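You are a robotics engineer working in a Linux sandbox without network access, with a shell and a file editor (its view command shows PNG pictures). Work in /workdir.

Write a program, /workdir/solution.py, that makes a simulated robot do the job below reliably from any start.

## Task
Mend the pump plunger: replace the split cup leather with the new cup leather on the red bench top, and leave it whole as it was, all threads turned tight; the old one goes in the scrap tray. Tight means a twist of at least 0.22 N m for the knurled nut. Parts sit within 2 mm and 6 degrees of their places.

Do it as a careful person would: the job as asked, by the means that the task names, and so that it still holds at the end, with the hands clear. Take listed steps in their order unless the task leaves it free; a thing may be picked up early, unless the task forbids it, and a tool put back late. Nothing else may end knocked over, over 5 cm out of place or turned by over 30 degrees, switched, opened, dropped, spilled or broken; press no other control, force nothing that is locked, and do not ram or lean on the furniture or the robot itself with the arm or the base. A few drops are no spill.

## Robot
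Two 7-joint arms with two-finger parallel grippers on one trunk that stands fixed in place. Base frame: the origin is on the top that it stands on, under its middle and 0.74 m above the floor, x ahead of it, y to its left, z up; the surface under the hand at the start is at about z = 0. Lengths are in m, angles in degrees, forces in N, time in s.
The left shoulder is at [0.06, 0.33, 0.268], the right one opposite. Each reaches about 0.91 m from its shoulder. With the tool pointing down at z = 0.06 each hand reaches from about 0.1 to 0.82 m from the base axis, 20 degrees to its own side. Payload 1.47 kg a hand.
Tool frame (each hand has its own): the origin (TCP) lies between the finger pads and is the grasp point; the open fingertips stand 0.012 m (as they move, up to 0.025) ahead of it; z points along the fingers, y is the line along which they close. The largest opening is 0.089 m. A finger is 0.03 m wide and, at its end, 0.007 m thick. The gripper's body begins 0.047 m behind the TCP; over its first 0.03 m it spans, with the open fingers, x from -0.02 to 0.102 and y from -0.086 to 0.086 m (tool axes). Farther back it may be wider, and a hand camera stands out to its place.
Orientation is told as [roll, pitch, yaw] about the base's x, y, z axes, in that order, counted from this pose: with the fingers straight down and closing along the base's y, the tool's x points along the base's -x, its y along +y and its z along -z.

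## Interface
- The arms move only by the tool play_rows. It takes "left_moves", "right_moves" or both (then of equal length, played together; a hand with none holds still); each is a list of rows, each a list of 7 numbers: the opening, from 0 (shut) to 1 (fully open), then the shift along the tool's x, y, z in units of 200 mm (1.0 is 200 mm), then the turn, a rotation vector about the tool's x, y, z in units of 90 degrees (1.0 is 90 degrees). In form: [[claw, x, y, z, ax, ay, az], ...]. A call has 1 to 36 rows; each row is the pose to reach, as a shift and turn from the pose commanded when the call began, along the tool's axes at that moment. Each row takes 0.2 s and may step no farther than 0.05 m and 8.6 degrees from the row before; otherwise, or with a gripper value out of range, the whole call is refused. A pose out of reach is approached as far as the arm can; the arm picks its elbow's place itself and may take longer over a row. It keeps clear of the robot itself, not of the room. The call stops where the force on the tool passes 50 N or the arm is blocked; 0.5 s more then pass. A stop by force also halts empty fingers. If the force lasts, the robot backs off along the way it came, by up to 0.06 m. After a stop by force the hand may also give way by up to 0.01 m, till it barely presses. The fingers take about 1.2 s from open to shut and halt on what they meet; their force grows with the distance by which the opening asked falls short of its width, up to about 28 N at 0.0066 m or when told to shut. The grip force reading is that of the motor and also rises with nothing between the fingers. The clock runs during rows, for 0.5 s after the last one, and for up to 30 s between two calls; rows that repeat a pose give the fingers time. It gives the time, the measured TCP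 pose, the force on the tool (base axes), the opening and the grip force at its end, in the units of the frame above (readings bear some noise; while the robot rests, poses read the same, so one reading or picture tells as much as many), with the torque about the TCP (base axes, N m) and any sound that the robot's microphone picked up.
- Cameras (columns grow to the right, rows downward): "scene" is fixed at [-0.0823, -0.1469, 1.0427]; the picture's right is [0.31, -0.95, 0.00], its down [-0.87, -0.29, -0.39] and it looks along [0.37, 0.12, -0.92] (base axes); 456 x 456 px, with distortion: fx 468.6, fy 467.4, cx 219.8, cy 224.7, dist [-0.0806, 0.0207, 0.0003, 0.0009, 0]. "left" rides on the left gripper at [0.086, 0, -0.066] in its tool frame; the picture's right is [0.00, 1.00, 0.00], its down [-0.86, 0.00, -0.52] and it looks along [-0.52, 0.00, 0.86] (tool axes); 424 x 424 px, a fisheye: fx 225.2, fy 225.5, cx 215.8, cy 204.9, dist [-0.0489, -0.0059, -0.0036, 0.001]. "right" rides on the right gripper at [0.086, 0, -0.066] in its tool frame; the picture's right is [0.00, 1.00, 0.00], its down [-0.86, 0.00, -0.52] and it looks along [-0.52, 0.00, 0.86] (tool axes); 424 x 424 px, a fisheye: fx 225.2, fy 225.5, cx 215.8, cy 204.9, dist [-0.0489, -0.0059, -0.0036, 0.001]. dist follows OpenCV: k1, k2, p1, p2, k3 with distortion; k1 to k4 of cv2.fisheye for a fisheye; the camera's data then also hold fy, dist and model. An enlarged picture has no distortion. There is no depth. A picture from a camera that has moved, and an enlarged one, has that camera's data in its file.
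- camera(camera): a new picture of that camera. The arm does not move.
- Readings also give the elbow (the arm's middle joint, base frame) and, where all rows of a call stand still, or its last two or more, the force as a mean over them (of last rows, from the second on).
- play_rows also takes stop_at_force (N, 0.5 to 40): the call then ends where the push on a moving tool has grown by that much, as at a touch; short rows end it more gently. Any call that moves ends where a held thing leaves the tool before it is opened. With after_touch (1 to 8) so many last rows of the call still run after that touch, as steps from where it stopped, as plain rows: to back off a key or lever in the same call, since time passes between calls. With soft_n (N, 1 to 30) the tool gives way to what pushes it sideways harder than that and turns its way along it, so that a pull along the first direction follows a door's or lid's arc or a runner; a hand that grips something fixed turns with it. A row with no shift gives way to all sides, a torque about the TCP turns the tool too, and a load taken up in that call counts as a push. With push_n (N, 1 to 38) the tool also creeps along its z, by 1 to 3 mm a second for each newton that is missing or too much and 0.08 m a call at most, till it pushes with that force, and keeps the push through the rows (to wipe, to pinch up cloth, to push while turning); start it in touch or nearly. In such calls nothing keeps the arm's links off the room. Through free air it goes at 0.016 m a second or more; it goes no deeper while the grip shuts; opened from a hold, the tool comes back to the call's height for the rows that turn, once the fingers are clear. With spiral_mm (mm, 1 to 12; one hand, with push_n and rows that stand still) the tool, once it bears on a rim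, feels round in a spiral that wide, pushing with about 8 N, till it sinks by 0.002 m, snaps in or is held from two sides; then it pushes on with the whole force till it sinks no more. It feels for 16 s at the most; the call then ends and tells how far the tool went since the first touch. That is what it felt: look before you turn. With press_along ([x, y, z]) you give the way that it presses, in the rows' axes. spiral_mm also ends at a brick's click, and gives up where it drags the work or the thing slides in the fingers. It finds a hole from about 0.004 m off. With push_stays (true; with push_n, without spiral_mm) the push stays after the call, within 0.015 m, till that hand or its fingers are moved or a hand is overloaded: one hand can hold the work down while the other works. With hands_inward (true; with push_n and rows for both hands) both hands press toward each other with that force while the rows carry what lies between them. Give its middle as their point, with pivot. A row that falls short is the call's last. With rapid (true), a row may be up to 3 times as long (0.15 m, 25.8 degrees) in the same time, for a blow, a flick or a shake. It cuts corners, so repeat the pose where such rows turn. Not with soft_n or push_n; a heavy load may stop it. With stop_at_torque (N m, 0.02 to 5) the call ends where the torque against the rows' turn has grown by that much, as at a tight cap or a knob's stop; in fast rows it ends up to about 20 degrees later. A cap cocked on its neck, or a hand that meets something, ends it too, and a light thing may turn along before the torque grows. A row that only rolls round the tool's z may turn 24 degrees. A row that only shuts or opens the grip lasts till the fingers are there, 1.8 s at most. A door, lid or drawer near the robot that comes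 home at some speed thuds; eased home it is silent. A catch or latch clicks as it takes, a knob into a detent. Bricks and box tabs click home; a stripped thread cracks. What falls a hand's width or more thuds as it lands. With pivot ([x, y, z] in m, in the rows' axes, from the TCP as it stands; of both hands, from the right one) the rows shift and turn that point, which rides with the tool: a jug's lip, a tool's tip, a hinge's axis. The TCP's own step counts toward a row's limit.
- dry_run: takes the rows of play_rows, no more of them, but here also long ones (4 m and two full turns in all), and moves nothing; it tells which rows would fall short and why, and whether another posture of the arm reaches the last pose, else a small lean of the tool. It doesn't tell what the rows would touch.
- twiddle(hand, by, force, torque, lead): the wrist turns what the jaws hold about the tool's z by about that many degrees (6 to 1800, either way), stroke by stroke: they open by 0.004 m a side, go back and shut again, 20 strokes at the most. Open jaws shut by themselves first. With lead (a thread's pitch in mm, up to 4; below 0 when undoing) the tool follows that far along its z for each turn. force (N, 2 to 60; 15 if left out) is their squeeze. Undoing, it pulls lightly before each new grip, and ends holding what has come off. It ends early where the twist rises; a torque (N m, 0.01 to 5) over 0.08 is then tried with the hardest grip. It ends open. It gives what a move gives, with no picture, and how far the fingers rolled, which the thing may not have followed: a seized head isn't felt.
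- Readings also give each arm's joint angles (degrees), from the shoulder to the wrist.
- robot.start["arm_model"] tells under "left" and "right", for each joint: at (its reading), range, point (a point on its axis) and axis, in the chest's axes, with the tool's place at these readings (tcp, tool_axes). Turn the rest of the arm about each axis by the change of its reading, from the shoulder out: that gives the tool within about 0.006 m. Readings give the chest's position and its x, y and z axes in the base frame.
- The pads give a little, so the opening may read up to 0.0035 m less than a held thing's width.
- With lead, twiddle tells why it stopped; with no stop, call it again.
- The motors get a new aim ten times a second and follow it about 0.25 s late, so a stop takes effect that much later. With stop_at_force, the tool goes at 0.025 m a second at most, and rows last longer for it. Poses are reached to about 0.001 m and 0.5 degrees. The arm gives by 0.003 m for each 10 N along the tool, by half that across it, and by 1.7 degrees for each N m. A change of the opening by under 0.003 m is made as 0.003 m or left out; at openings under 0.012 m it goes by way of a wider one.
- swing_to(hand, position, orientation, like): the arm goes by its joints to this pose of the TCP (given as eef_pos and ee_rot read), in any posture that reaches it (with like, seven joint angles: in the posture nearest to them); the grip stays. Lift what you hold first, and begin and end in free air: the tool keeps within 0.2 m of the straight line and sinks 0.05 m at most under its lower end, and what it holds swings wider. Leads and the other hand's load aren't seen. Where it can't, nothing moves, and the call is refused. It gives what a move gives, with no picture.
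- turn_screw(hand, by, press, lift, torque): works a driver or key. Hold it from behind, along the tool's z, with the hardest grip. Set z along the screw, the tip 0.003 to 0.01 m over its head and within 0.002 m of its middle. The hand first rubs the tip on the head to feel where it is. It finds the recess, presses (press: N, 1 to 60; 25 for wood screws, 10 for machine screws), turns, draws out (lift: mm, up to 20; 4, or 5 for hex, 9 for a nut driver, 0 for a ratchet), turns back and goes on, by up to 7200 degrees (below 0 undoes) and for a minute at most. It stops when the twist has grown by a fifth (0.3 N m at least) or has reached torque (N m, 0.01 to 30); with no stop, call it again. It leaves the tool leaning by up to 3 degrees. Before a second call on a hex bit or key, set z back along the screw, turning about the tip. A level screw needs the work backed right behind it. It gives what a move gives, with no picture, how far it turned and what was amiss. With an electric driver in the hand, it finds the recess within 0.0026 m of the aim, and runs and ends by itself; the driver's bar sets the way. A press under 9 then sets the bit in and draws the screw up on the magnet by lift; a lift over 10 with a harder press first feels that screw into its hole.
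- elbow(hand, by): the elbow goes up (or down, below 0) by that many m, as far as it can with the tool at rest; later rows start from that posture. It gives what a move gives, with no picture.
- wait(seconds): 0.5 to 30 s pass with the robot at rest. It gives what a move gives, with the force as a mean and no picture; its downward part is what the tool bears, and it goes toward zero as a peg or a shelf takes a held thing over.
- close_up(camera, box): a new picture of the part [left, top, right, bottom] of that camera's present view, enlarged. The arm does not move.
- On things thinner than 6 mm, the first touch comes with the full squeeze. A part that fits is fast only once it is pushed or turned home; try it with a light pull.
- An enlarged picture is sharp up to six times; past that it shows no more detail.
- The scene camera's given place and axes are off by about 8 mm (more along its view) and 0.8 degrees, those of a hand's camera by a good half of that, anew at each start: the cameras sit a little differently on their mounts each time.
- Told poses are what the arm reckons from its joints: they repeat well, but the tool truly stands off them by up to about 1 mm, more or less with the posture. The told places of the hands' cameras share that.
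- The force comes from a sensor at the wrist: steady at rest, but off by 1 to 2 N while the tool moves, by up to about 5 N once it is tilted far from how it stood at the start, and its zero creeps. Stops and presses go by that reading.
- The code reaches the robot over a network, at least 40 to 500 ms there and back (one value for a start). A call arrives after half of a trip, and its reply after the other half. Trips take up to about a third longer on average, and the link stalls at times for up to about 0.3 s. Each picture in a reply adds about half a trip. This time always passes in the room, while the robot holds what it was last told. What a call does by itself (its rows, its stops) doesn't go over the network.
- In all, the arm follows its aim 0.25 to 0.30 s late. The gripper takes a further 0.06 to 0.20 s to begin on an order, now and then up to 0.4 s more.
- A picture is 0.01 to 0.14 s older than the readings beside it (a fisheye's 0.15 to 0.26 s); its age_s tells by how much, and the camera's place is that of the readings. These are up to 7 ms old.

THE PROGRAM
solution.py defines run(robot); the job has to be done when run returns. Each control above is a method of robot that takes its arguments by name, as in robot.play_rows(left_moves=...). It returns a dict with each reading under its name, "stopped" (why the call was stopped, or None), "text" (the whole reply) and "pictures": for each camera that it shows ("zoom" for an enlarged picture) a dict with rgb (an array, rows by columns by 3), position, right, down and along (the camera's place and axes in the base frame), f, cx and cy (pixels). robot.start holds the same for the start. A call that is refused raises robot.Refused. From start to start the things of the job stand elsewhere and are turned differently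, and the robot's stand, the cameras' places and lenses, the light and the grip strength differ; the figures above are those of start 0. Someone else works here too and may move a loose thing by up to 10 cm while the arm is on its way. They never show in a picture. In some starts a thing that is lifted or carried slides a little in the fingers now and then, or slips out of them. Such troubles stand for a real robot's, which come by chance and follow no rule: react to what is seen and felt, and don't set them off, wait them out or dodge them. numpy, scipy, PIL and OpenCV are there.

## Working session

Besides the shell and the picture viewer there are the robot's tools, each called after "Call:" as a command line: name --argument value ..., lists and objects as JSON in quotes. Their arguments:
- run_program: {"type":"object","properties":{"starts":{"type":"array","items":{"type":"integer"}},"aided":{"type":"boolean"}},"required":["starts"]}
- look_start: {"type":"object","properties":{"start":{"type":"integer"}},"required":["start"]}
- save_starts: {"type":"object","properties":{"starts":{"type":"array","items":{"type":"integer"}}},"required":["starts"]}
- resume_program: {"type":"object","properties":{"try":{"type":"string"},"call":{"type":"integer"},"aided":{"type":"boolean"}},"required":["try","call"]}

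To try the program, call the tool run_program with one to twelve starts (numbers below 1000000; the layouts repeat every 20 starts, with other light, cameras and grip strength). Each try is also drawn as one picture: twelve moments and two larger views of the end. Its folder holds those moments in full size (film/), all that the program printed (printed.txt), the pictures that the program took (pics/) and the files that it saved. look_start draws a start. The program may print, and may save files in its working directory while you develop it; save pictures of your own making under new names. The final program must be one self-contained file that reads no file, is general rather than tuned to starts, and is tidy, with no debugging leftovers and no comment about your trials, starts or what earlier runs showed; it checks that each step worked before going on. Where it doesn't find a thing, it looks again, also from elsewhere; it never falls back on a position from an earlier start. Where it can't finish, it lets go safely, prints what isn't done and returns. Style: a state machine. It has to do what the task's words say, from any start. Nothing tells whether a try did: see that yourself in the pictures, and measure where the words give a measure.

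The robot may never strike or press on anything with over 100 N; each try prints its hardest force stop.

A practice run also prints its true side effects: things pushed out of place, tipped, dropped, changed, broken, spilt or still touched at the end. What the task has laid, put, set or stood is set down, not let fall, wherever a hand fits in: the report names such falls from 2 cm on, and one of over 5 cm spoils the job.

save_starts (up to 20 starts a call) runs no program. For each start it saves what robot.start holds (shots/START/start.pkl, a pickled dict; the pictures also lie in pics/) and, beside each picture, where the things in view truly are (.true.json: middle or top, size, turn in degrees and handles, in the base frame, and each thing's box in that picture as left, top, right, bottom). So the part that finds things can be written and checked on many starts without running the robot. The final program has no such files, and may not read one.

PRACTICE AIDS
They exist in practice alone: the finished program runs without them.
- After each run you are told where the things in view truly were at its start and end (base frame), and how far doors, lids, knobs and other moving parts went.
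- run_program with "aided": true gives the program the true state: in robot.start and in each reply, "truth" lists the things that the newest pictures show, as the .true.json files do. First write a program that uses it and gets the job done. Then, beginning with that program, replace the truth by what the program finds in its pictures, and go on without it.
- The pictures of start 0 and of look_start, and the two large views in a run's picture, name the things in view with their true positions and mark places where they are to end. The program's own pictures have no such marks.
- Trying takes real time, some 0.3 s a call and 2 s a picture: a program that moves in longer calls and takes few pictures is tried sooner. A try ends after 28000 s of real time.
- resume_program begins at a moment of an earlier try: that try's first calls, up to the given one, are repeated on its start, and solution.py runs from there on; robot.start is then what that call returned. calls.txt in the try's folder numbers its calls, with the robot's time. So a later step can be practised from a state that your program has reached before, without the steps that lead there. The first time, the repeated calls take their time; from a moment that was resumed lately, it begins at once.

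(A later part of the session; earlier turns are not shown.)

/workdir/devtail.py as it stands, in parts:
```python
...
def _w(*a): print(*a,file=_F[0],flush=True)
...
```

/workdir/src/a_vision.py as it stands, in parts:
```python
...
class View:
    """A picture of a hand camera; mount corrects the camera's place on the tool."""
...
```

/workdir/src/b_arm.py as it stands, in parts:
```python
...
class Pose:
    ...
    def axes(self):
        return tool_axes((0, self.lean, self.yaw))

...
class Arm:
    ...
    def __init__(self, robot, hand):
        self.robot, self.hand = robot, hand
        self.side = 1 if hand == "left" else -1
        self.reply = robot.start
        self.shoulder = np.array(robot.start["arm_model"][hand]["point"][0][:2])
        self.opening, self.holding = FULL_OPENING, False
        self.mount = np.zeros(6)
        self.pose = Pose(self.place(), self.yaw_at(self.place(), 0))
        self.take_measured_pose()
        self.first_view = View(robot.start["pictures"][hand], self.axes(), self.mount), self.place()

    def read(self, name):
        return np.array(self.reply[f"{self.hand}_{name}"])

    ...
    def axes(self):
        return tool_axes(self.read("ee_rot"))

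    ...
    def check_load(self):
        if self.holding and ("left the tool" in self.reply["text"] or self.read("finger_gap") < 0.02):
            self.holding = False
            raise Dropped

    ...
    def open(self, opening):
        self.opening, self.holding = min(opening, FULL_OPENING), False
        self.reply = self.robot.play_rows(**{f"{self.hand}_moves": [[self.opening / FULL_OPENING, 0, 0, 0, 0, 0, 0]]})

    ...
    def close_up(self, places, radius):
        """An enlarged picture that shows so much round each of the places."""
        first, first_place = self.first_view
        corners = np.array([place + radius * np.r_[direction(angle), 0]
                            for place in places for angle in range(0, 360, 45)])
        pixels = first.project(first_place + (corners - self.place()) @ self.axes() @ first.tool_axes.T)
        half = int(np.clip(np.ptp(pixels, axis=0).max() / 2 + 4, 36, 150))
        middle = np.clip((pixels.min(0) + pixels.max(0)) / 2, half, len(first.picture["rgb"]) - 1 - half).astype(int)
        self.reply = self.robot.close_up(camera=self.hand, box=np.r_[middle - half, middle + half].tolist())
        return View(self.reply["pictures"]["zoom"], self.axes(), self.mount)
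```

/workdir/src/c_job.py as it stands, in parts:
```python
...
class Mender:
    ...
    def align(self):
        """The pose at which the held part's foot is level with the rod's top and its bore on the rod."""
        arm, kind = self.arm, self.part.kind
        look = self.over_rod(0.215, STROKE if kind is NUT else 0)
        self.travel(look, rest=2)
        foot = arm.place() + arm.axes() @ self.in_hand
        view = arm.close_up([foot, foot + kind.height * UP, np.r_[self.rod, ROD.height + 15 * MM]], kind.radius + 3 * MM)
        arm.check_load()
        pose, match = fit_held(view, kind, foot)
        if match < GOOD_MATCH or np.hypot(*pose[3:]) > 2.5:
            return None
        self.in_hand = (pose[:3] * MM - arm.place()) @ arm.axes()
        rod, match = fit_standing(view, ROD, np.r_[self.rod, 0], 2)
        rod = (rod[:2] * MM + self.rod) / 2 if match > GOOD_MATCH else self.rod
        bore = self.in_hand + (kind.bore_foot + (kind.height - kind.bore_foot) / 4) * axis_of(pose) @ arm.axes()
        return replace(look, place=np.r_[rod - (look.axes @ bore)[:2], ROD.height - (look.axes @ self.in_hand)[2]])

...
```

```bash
        middle = foot + direction(yaw) * LEAFLET_DEPTH / 2
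        behind = self.rod + direction(self.back) * ((middle - self.rod) @ direction(self.back) + 0.62)
        return [Solid(np.zeros(2), 0.1, 0.075), Solid(np.zeros(2), 1, 0.05),
                *(Solid(arm.shoulder, 0.35, 0.065) for arm in self.arms),
                Solid(middle, LEAFLET_HEIGHT, 0.005, (LEAFLET_DEPTH, LEAFLET_WIDTH), yaw, LEAFLET_LEAN),
                Solid(behind, 2, 0, (1, 4), self.back)]

    def workpieces(self):
        """The plunger in its vise on its board, and the walls of the tray."""
        top = self.stack[-1].seat + self.stack[-1].kind.height if self.stack else 0.06
        middle, yaw = self.tray
        length, width = TRAY_SIZE
        walls = [Solid(middle + direction(yaw + turn) * across / 2, TRAY_HEIGHT, 0.002, (0, along), yaw + turn)
                 for turn, across, along in zip((0, 90, 180, 270), (length, width) * 2, (width, length) * 2)]
        return [Solid(self.rod, ROD.height, ROD.radius), Solid(self.rod, top, LEATHER.radius),
                Solid(self.rod, 0.05, 0, (0.08, 0.07), self.back), Solid(self.rod, 0.014, 0, (0.1, 0.15), self.back),
                *walls]

    def lying(self):
        return [Solid(part.foot, part.foot[2] + part.kind.height, part.kind.radius) for part in self.loose]

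    def room_at(self, poses, shape):
        points = np.array([pose.place + shape @ pose.axes.T for pose in poses])
        return clearance([*self.fixtures(), *self.workpieces(), *self.lying()], points).min(1)

    def stances(self, arm, foot, opening, in_hand, lean=0.0, margin=4 * MM):
        """Poses in which the hand has room with a part's foot at this place, best first."""
        if not 0.17 < arm.reach_to(foot) < 0.74:
            return []
        twists = np.arange(-150, 151, 10)
        turned = [Pose(foot, arm.yaw_at(foot, twist), lean) for twist in twists]
        poses = [replace(pose, place=foot - pose.axes @ in_hand) for pose in turned]
        room = self.room_at(poses, hand_shape(opening))
        cost = (twists / 90) ** 2 + 0.03 / np.clip(room, MM, 0.03)
        return [poses[k] for k in np.argsort(cost) if room[k] > margin]

    def route(self, goal):
        """Corners of the lowest clear way to the goal: up, across and down; None if there is none."""
        arm, start = self.arm, self.arm.pose
        shape = hand_shape(self.part.width if arm.holding else arm.opening)
        if arm.holding:
            rim = [self.in_hand + self.part.kind.radius * np.r_[direction(angle), 0] for angle in range(0, 360, 30)]
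            shape = np.vstack([shape, rim, self.in_hand])
        lowest = max(start.place[2], goal.place[2])
        for height in sorted({max(lowest, level) for level in (0, 0.12, 0.17, 0.19, 0.21, 0.26, 0.33)}):
            for via in ([], [Pose(np.r_[self.rod, height], arm.yaw_at(self.rod, 0))]):
                corners = [start.at_height(height), *via, goal.at_height(height)]
                across = [pose for a, b in zip(corners, corners[1:]) for pose in a.path_to(b, 0.015, 10)]
                ends = min(self.room_at([corners[0], corners[-1]], shape).min() - MM, 0.012)
                if (self.room_at(across, shape).min() > max(ends, 3 * MM)
                        and min(arm.reach_to(pose.place) for pose in across) > 0.16):
                    return [*corners, goal]
        return None

    def can_get_to(self, pose, hover=0.045):
        corners = self.route(pose.raised(hover))
        return corners is not None and self.arm.can_follow([*corners, pose])

    def travel(self, goal, rest=0):
        arm, corners = self.arm, self.route(goal)
        if corners is None:
            raise Blocked("there is no clear way")
        for corner in corners:
            if not np.allclose(np.r_[corner.place, corner.yaw, corner.lean],
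                               np.r_[arm.pose.place, arm.pose.yaw, arm.pose.lean], atol=1e-4):
                arm.go(corner)
                arm.keep_elbow_up()
        if rest:
            arm.go(goal, rest=rest - 1)

    def rise_clear(self):
        self.arm.go(self.arm.pose.at_height(max(self.arm.pose.place[2], 0.2)), stop_at_force=20)

    def within_reach(self, arm, place, height, twist):
        outward = place[:2] - arm.shoulder
        place = arm.shoulder + unit(outward) * np.clip(np.linalg.norm(outward), 0.22, 0.58)
        return Pose(np.r_[place, height], arm.yaw_at(place, twist))

    def lookout(self, arm, x=0.25, y=0.17):
        return Pose(np.array([x, arm.side * y, HIGH]), 0 if arm.side > 0 else 360)

    def helper(self):
        return next(arm for arm in self.arms if arm is not self.worker)

    def strain(self, arm):
        """How awkward the job is for this arm."""
        places = [self.rod, self.rod, self.tray[0], *(part.foot for part in self.loose)]
        return sum(awkwardness(arm.reach_to(place)) for place in places)

    def fold(self, arm):
        """Puts an arm out of the other's way, and not toward the room behind the bench."""
        arm.go(arm.pose.at_height(max(HIGH, arm.pose.place[2])))
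        outward, reach = (0, 0.2) if arm.side * self.back > 20 else (40, 0.25)
        place = np.r_[arm.shoulder + reach * direction(arm.side * outward), 0.44]
        arm.swing(Pose(place, arm.yaw_at(place, arm.side * 120)))

    def use(self, arm):
        if arm is not self.arm:
            self.fold(self.arm)
            self.arm = arm
            arm.swing(self.lookout(arm))
        return arm

    # ------------------------------------------------------------ giving up

    def let_go(self):
        """Sets down what the hand holds, where it can, and lifts the hand clear."""
        arm = self.arm
        try:
            if arm is not None and arm.holding:
                if self.part not in self.stack:
                    arm.go(arm.pose.at_height(0.01), step=3 * MM, stop_at_force=4)
                arm.open(self.part.width + SPARE_OPENING)
            if arm is not None:
                self.rise_clear()
        except (Dropped, Blocked, self.robot.Refused):
            print("The hand could not be taken clear.")

    def undone(self):
        steps = (("the split leather is not in the tray", self.scrapped),
                 ("the plunger is not put together with the new leather", self.stack == self.goal),
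                 ("the nut is not known to be tight", self.tight))
        return [text for text, done in steps if not done] or ["the last look at the plunger"]


def awkwardness(reach):
    """A cost for working at this distance from the shoulder."""
    return 2 * max(0.28 - reach, reach - 0.52, 0) + (0 if 0.2 < reach < 0.68 else 0.5)


def run(robot):
    Mender(robot).run()
E
cat > build.sh <<'E'
#!/bin/bash
cd /workdir; cat src/a_vision.py src/b_arm.py src/c_job.py > prog.py
if [ "$1" = final ]; then cp prog.py solution.py; else cat prog.py devtail.py > solution.py; fi
python -c "import ast;ast.parse(open('solution.py').read())"; python -m pyflakes prog.py 2>/dev/null
E
cat > devtail.py <<'E'


# ======== development logging ========
import pickle as _pk, traceback as _tb, time as _tm
_LOG=[]; _F=[None]
def _w(*a): print(*a,file=_F[0],flush=True)
class _Proxy:
    def __init__(s,r): s.r=r; s.start=r.start; s.Refused=r.Refused; s.truth=r.start.get('truth'); s.n=0
    def __getattr__(s,name):
        def f(**kw):
            s.n+=1
            try: r=getattr(s.r,name)(**kw)
            except s.Refused as e: _w(s.n,name,'REFUSED',e); _LOG.append((name,kw,{'refused':str(e)})); raise
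            _LOG.append((name,kw,r))
            h=kw.get('hand') or kw.get('camera') or ('left' if 'left_moves' in kw else 'right')
            if r.get('truth'): s.truth=r['truth']
            if name=='dry_run': _w('  ',s.n,'dry',r['text'][:150].replace('\n',' ')); return r
            x=[l[:110] for l in r['text'].split('\n') if 'heard' in l or 'out of reach' in l]
            m=_M[0]; T=''
            if m is not None and m.part is not None and r.get('truth'):
                c=[t for t in r['truth'] if t['name']==m.part.kind.name]
                if c: t=min(c,key=lambda t:np.linalg.norm(np.array(t['centre'])-r[h+'_eef_pos'])); T=f"T{t['centre']} y{t['yaw']:.0f} t{t['tilt']}"
            g={k:v for k,v in kw.items() if k.startswith('stop')}
            _w(f"  {s.n} [{r['time']}] {name[:5]} {h[0]} p{r[h+'_eef_pos']} r{r[h+'_ee_rot']} F{r[h+'_ft_force']} Mz{r[h+'_moment'][2]} g{r[h+'_finger_gap']} j{[round(j) for j in r[h+'_joint angles']]} {T} {list(g.values()) or ''} {(r['stopped'] or '')[15:85]} {x or ''}")
            return r
        return f
_M=[None]; _FITS=[]
def _wrap(name):
    f=globals()[name]
    def g(view,kind,foot,*a,**k):
        out=f(view,kind,foot,*a,**k); _w('    FIT',name,kind.name,np.round(out[0],2).tolist(),'exp',np.round(np.asarray(foot)*1e3,1).tolist(),'match',round(out[1],2))
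        _FITS.append((_M[0].robot.n,name,kind.name,out[0],out[1],view.position.copy(),view.axes.copy(),view.tool_axes)); return out
    globals()[name]=g
for _n in [n for n in list(globals()) if n.startswith('fit_') and n!='fit_part']: _wrap(_n)
_cal=calibrate
def calibrate(v,p):
    o=_cal(v,p); _w('    CAL',np.round(o[0],2),np.round(o[1],2),round(o[2],2)); return o
_step=Mender.step
def _st(self,state):
    _w(state.name,self.part.kind.name if self.part else ''); return _step(self,state)
Mender.step=_st
def run(robot):
    _F[0]=open('log.txt','w'); p=_Proxy(robot); t0=_tm.time()
    try:
        m=Mender(p); _M[0]=m; m.run()
    except Exception: print(_tb.format_exc()[-900:]); _w(_tb.format_exc())
    _w('END real',round(_tm.time()-t0))
    _pk.dump((robot.start,_LOG,_FITS),open('log.pkl','wb'))
E
chmod +x build.sh; ./build.sh; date
```

```text
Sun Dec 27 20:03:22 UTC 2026
```

Call:
run_program --starts '[1028]' --aided true

```text
start 1028: the program ran to its end; ended at 5 s after 5 calls; force stops 0; side effects: none; picture: runs/017_start1028/film.png
truly, at the start (base frame, m): cup leather middle [0.291, 0.157, 0.008], turned -163.0 degrees; brass spacer middle [0.22, 0.05, 0.085], turned -90.0 degrees; cup leather middle [0.22, 0.05, 0.094], turned -90.0 degrees; iron follower middle [0.22, 0.05, 0.109], turned -90.0 degrees; fibre washer middle [0.22, 0.05, 0.119], turned -90.0 degrees; knurled nut middle [0.22, 0.05, 0.129], turned -90.0 degrees; split cup leather middle [0.22, 0.05, 0.064], turned -90.0 degrees; plunger scrap top [0.23, -0.15, 0.004], turned -90.0 degrees; plunger leaflet middle [0.535, 0.123, 0.133], turned -92.0 degrees; scrap tray middle [0.23, -0.15, 0.014], turned -90.0 degrees
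truly, at the end (base frame, m): cup leather middle [0.291, 0.157, 0.008], turned -163.0 degrees; brass spacer middle [0.22, 0.05, 0.085], turned -90.0 degrees; cup leather middle [0.22, 0.05, 0.094], turned -90.0 degrees; iron follower middle [0.22, 0.05, 0.109], turned -90.0 degrees; fibre washer middle [0.22, 0.05, 0.119], turned -90.0 degrees; knurled nut middle [0.22, 0.05, 0.129], turned -90.0 degrees; split cup leather middle [0.22, 0.05, 0.064], turned -90.0 degrees; plunger scrap top [0.23, -0.15, 0.004], turned -90.0 degrees; scrap tray middle [0.23, -0.15, 0.014], turned -90.0 degrees; plunger leaflet middle [0.535, 0.123, 0.133], turned -92.0 degrees
.part.kind.name if self.part else ''); return _step(self,state)
                                                                    ~~~~~^^^^^^^^^^^^
  File "solution.py", line 640, in step
    return getattr(self, state.name.lower())()
           ~~~~~~~~~~~~~~~~~~~~~~~~~~~~~~~~~^^
  File "solution.py", line 658, in survey
    views = [arm.picture() for arm in self.arms]
             ~~~~~~~~~~~^^
  File "solution.py", line 542, in picture
    self.reply = self.robot.camera(camera=self.hand)
                 ~~~~~~~~~~~~~~~~~^^^^^^^^^^^^^^^^^^
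  File "solution.py", line 1243, in f
    _w(f"  {s.n} [{r['time']}] {name[:5]} {h[0]} p{r[h+'_eef_pos']} r{r[h+'_ee_rot']} F{r[h+'_ft_force']} Mz{r[h+'_moment'][2]} g{r[h+'_finger_gap']} j{[round(j) for j in r[h+'_joint angles']]} {T} {list(g.values()) or ''} {(r['stopped'] or '')[15:85]} {x or ''}")
                   ~^^^^^^^^
KeyError: 'time'
```

```bash
cd /workdir; wc -l src/*; python - <<'E'
import pickle
s,L,F=pickle.load(open('runs/017_start1028/log.pkl','rb'))
print(L[-1][2].keys()); print(L[-1][2]['text']); print({k:v for k,v in L[-1][2]['pictures']['left'].items() if k!='rgb'})
s=open('src/b_arm.py').read()
s=s.replace('''        self.reply = self.robot.camera(camera=self.hand)
        return View(self.reply["pictures"][self.hand], self.axes(), self.mount)''','''        return View(self.robot.camera(camera=self.hand)["pictures"][self.hand], self.axes(), self.mount)''')
s=s.replace('''        self.reply = self.robot.close_up(camera=self.hand, box=np.r_[middle - half, middle + half].tolist())
        return View(self.reply["pictures"]["zoom"], self.axes(), self.mount)''','''        reply = self.robot.close_up(camera=self.hand, box=np.r_[middle - half, middle + half].tolist())
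        return View(reply["pictures"]["zoom"], self.axes(), self.mount)''')
open('src/b_arm.py','w').write(s)
s=open('src/c_job.py').read()
s=s.replace("        arm.check_load()\n        pose, match = fit_held","        pose, match = fit_held")
open('src/c_job.py','w').write(s)
s=open('devtail.py').read()
s=s.replace("            x=[l[:110]","            if 'time' not in r: _w('  ',s.n,name,kw); return r\n            x=[l[:110]")
open('devtail.py','w').write(s)
E
./build.sh
```

```text
  338 src/a_vision.py
  216 src/b_arm.py
  665 src/c_job.py
 1219 total
dict_keys(['stopped', 'text', 'taken', 'truth', 'pictures'])
taken
{'position': array([0.1629, 0.169 , 0.4456]), 'right': array([-0.0014,  1.    , -0.    ]), 'down': array([0.8552, 0.0012, 0.5184]), 'along': array([ 5.184e-01,  7.000e-04, -8.552e-01]), 'f': 225.2, 'cx': 215.8, 'cy': 204.9, 'fy': 225.5, 'dist': array([-0.0489, -0.0059, -0.0036,  0.001 ]), 'model': 'fisheye', 'age_s': 0.183}
```

Call:
run_program --starts '[1028]' --aided true

```text
start 1028: the program ran to its end; ended at 733 s after 479 calls; force stops 0; side effects: none; picture: runs/018_start1028/film.png
truly, at the start (base frame, m): cup leather middle [0.291, 0.157, 0.008], turned -163.0 degrees; brass spacer middle [0.22, 0.05, 0.085], turned -90.0 degrees; cup leather middle [0.22, 0.05, 0.094], turned -90.0 degrees; iron follower middle [0.22, 0.05, 0.109], turned -90.0 degrees; fibre washer middle [0.22, 0.05, 0.119], turned -90.0 degrees; knurled nut middle [0.22, 0.05, 0.129], turned -90.0 degrees; split cup leather middle [0.22, 0.05, 0.064], turned -90.0 degrees; plunger scrap top [0.23, -0.15, 0.004], turned -90.0 degrees; plunger leaflet middle [0.535, 0.123, 0.133], turned -92.0 degrees; scrap tray middle [0.23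, -0.15, 0.014], turned -90.0 degrees
truly, at the end (base frame, m): cup leather middle [0.291, 0.157, 0.008], turned -163.0 degrees; brass spacer middle [0.22, 0.05, 0.085], turned -90.0 degrees; cup leather middle [0.22, 0.05, 0.094], turned -90.0 degrees; iron follower middle [0.22, 0.05, 0.109], turned -90.0 degrees; fibre washer middle [0.22, 0.05, 0.119], turned -90.0 degrees; knurled nut middle [0.22, 0.05, 0.129], turned -90.0 degrees; split cup leather middle [0.22, 0.05, 0.064], turned -90.0 degrees; plunger scrap top [0.23, -0.15, 0.004], turned -90.0 degrees; scrap tray middle [0.23, -0.15, 0.014], turned -90.0 degrees; plunger leaflet middle [0.535, 0.123, 0.133], turned -92.0 degrees
Stopped: the step SURVEY keeps failing. Not done: the split leather is not in the tray, the plunger is not put together with the new leather, the nut is not known to be tight.
```

```bash
cd /workdir; head -75 runs/018_start1028/log.txt | cut -c1-230; tail -1 runs/018_start1028/log.txt
```

```text
SURVEY 
  1 [0.9] play_ l p[0.3498, 0.1761, 0.4158] r[-0.1, 0.0, 0.0] F[0.0, 0.0, 0.0] Mz0.01 g0.0888 j[50, -28, -15, 111, -7, 96, -144]    
  2 [1.8] play_ r p[0.3827, -0.0814, 0.3979] r[0.0, 0.0, 0.0] F[-0.1, -0.1, 0.0] Mz0.0 g0.0888 j[42, -12, -3, 102, -1, 90, -142]    
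  3 [3.5] swing r p[0.2498, -0.17, 0.3799] r[0.0, 0.0, 0.0] F[0.3, 0.0, 0.0] Mz0.0 g0.0888 j[47, -43, -4, 128, -3, 95, -136]    
  4 [5.0] swing l p[0.2496, 0.17, 0.3799] r[0.0, -0.1, 0.0] F[0.6, -0.1, 0.1] Mz-0.01 g0.0888 j[47, -43, -4, 128, -3, 95, -136]    
   5 camera {'camera': 'left'}
   6 camera {'camera': 'right'}
   7 close_up {'camera': 'left', 'box': [170, 109, 242, 181]}
    FIT fit_standing cup leather [289.72, 153.15, 0.11, -0.06, -0.0] exp [288.0, 152.0, 0.0] match 0.9
  8 [8.2] play_ r p[0.2502, -0.1695, 0.3801] r[0.0, 0.0, 0.0] F[0.2, 0.0, 0.2] Mz-0.01 g0.0888 j[47, -43, -4, 128, -3, 95, -136]    
  9 [14.1] swing r p[0.2512, -0.4906, 0.4398] r[0.1, -0.3, 20.2] F[0.2, 0.1, 0.0] Mz0.0 g0.0888 j[-44, -38, 2, 115, 2, 104, 118]    
CALIBRATE 
  10 [15.1] play_ l p[0.25, 0.1699, 0.38] r[0.0, 0.0, 0.0] F[0.7, -0.1, 0.3] Mz-0.01 g0.0888 j[47, -43, -4, 128, -3, 95, -136]    
  11 [18.8] play_ l p[0.216, 0.0463, 0.38] r[-0.1, -0.1, 118.8] F[0.2, 0.2, 0.1] Mz0.0 g0.0888 j[16, -36, 30, 118, 17, 93, -19]    
  12 [20.3] elbow l p[0.2161, 0.0465, 0.3799] r[-0.1, 0.0, 118.6] F[0.5, 0.2, 0.0] Mz0.0 g0.0888 j[46, -29, 11, 119, 5, 90, -6]    ['left hand out of reach, approached as far as the arm can: row 1']
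  13 [22.2] play_ l p[0.2161, 0.0461, 0.2151] r[0.1, 0.1, 119.2] F[0.3, -0.5, 0.0] Mz-0.02 g0.0888 j[46, -29, 13, 146, 7, 63, -6]    
  14 [23.4] play_ l p[0.216, 0.0462, 0.215] r[0.1, 0.2, 119.2] F[0.0, 0.0, 0.1] Mz-0.01 g0.0888 j[46, -29, 13, 146, 7, 63, -6]    
   15 close_up {'camera': 'left', 'box': [169, 153, 265, 249]}
    FIT fit_standing knurled nut [225.83, 48.21, 128.38, 0.02, 0.02] exp [216.0, 46.5, 121.0] match 0.71
  16 [26.9] play_ l p[0.2253, 0.0481, 0.2147] r[-0.1, 0.1, 30.5] F[0.3, -0.1, 0.0] Mz0.0 g0.0888 j[62, -28, -2, 145, -1, 62, -89]    
  17 [28.0] play_ l p[0.2252, 0.0484, 0.1703] r[0.0, 0.1, 30.6] F[0.4, -0.4, -0.1] Mz-0.01 g0.0888 j[62, -24, -2, 150, -1, 54, -89]    
  18 [29.1] play_ l p[0.2253, 0.048, 0.1704] r[-0.1, 0.1, 30.6] F[0.4, -0.2, 0.1] Mz-0.01 g0.0888 j[62, -24, -2, 150, -1, 54, -89]    
   19 close_up {'camera': 'left', 'box': [158, 177, 278, 297]}
    FIT fit_standing knurled nut [219.43, 43.13, 128.2, 0.05, -0.04] exp [225.8, 48.2, 121.0] match 0.73
  20 [32.6] play_ l p[0.2224, 0.0453, 0.1696] r[0.2, 0.1, 120.1] F[0.3, 0.3, -0.4] Mz-0.01 g0.0888 j[47, -24, 12, 150, 7, 54, -5]    
  21 [33.8] play_ l p[0.222, 0.0453, 0.17] r[0.2, 0.1, 120.0] F[0.1, 0.2, -0.1] Mz0.0 g0.0888 j[47, -24, 12, 150, 7, 54, -5]    
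   22 close_up {'camera': 'left', 'box': [156, 175, 278, 297]}
    FIT fit_standing knurled nut [226.1, 48.19, 128.46, 0.02, 0.07] exp [222.6, 45.7, 121.0] match 0.71
  23 [37.2] play_ l p[0.2231, 0.0466, 0.1698] r[0.1, -0.2, -149.6] F[-0.2, 0.0, -0.4] Mz0.0 g0.0888 j[32, -27, 27, 150, 15, 55, 78]    
  24 [38.4] play_ l p[0.2231, 0.0466, 0.1698] r[0.0, -0.2, -149.7] F[-0.2, 0.0, -0.3] Mz-0.01 g0.0888 j[32, -27, 27, 150, 15, 55, 78]    
   25 close_up {'camera': 'left', 'box': [158, 174, 280, 296]}
    FIT fit_standing knurled nut [220.98, 54.96, 127.97, -0.0, 0.06] exp [223.8, 46.5, 121.0] match 0.74
  26 [39.9] play_ l p[0.2234, 0.0466, 0.1894] r[0.1, -0.2, -149.7] F[0.3, -0.2, -0.1] Mz-0.01 g0.0888 j[32, -29, 26, 148, 14, 59, 78]    
  27 [42.8] play_ l p[0.1881, 0.0288, 0.1903] r[-0.1, 0.1, 120.1] F[0.5, 0.0, -0.1] Mz0.0 g0.0888 j[51, -27, 15, 148, 8, 58, 1]    
  28 [43.9] play_ l p[0.1881, 0.0289, 0.1903] r[-0.1, 0.1, 120.3] F[0.4, -0.1, -0.1] Mz0.0 g0.0888 j[51, -27, 15, 148, 8, 58, 1]    
   29 close_up {'camera': 'left', 'box': [107, 166, 209, 268]}
    FIT fit_standing knurled nut [225.85, 48.53, 128.04, -0.01, 0.09] exp [223.1, 48.6, 121.0] match 0.69
  30 [45.8] play_ l p[0.2579, 0.0685, 0.1898] r[0.0, 0.1, 120.3] F[0.2, 0.0, -0.1] Mz0.0 g0.0888 j[45, -26, 7, 148, 4, 58, -10]    
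  31 [47.0] play_ l p[0.2575, 0.0683, 0.1898] r[-0.1, 0.1, 120.3] F[0.2, 0.0, 0.0] Mz-0.01 g0.0888 j[45, -26, 7, 148, 4, 58, -10]    
   32 close_up {'camera': 'left', 'box': [221, 166, 325, 270]}
    FIT fit_standing knurled nut [226.17, 48.14, 128.49, 0.09, 0.02] exp [223.6, 48.6, 121.0] match 0.78
  33 [48.8] play_ l p[0.1982, 0.0922, 0.1896] r[-0.2, 0.2, 120.3] F[0.8, 0.4, 0.0] Mz0.0 g0.0888 j[49, -39, 10, 156, 7, 62, -6]    
  34 [50.0] play_ l p[0.1989, 0.0917, 0.1898] r[-0.1, 0.1, 120.3] F[0.7, 0.1, 0.0] Mz0.0 g0.0888 j[49, -39, 10, 156, 7, 62, -6]    
   35 close_up {'camera': 'left', 'box': [155, 83, 281, 209]}
    FIT fit_standing knurled nut [226.19, 48.49, 128.68, 0.02, 0.02] exp [224.1, 48.5, 121.0] match 0.77
    CAL [ 1.09 12.02  9.52 -0.41  0.31 -0.25] [224.89  46.32 121.     0.     0.  ] 3.89
SURVEY 
  36 [53.2] play_ l p[0.1988, 0.0915, 0.3799] r[-0.1, 0.2, 120.3] F[0.4, 0.0, 0.1] Mz-0.01 g0.0888 j[48, -38, 7, 125, 4, 93, -6]    
  37 [54.2] play_ r p[0.2513, -0.4905, 0.4397] r[0.1, -0.2, 20.3] F[0.5, 0.1, 0.0] Mz-0.01 g0.0888 j[-44, -38, 2, 115, 2, 104, 118]    
  38 [57.7] swing l p[0.25, 0.1703, 0.3802] r[-0.2, 0.1, 0.3] F[0.4, 0.3, -0.2] Mz0.0 g0.0888 j[47, -43, -4, 128, -3, 95, -136]    
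  39 [63.6] swing r p[0.2502, -0.1702, 0.3798] r[-0.1, -0.2, -0.2] F[0.3, -0.2, 0.4] Mz-0.01 g0.0888 j[47, -43, -4, 128, -3, 95, -136]    
   40 camera {'camera': 'left'}
   41 camera {'camera': 'right'}
   42 close_up {'camera': 'left', 'box': [127, 86, 199, 158]}
    FIT fit_standing cup leather [239.02, 67.34, -0.02, -0.01, -0.02] exp [236.0, 66.0, 0.0] match 0.23
   43 close_up {'camera': 'left', 'box': [146, 72, 218, 144]}
    FIT fit_standing cup leather [206.65, 101.37, 0.01, -0.02, 0.0] exp [210.0, 104.0, 0.0] match 0.14
   44 close_up {'camera': 'left', 'box': [145, 87, 217, 159]}
    FIT fit_standing cup leather [241.86, 106.81, -0.0, 0.0, 0.01] exp [240.0, 102.0, 0.0] match 0.16
   45 close_up {'camera': 'right', 'box': [262, 88, 334, 160]}
    FIT fit_standing cup leather [234.79, 7.03, 0.0, 0.01, 0.01] exp [238.0, -4.0, 0.0] match 0.19
   46 close_up {'camera': 'right', 'box': [264, 65, 336, 137]}
    FIT fit_standing cup leather [191.76, -5.55, 0.0, 0.01, -0.0] exp [188.0, -4.0, 0.0] match 0.12
  47 [68.6] play_ r p[0.2503, -0.1703, 0.3798] r[-0.1, -0.2, -0.3] F[0.2, -0.2, 0.2] Mz-0.01 g0.0888 j[47, -43, -4, 128, -3, 95, -136]    
  48 [74.5] swing r p[0.2514, -0.4909, 0.4405] r[0.2, -0.2, 20.0] F[0.5, -0.1, 0.1] Mz-0.02 g0.0888 j[-44, -38, 2, 114, 2, 104, 118]    
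CALIBRATE 
  49 [75.5] play_ l p[0.25, 0.1703, 0.3802] r[-0.2, 0.1, -0.2] F[0.8, 0.4, 0.0] Mz0.0 g0.0888 j[47, -43, -4, 128, -3, 95, -136]    
  50 [79.2] play_ l p[0.2165, 0.0461, 0.3804] r[0.0, -0.1, 119.0] F[0.8, 0.3, -0.4] Mz-0.01 g0.0888 j[16, -35, 30, 118, 17, 93, -19]    
  51 [80.7] elbow l p[0.2163, 0.0463, 0.3804] r[0.0, 0.0, 118.8] F[0.3, 0.1, 0.3] Mz0.0 g0.0888 j[45, -30, 11, 119, 6, 90, -6]    ['left hand out of reach, approached as far as the arm can: row 1']
  52 [82.6] play_ l p[0.2156, 0.0465, 0.2147] r[0.0, -0.1, 118.8] F[0.1, -0.6, 0.1] Mz-0.01 g0.0888 j[47, -29, 13, 146, 7, 63, -6]    
  53 [83.8] play_ l p[0.2152, 0.0469, 0.2147] r[0.0, 0.0, 118.8] F[0.1, -0.2, 0.1] Mz0.01 g0.0888 j[47, -29, 13, 146, 7, 63, -6]    
   54 close_up {'camera': 'left', 'box': [168, 151, 264, 247]}
    FIT fit_standing knurled nut [225.65, 48.03, 128.33, 0.02, 0.02] exp [216.0, 46.5, 121.0] match 0.72
  55 [87.2] play_ l p[0.2259, 0.0491, 0.2146] r[-0.1, 0.0, 30.1] F[0.2, -0.1, 0.1] Mz-0.01 g0.0888 j[62, -28, -2, 145, -1, 62, -89]    
  56 [88.4] play_ l p[0.2254, 0.0487, 0.1696] r[0.0, 0.0, 30.3] F[0.3, 0.2, -0.2] Mz0.0 g0.0888 j[62, -24, -2, 150, -1, 54, -89]    
END real 1177
```

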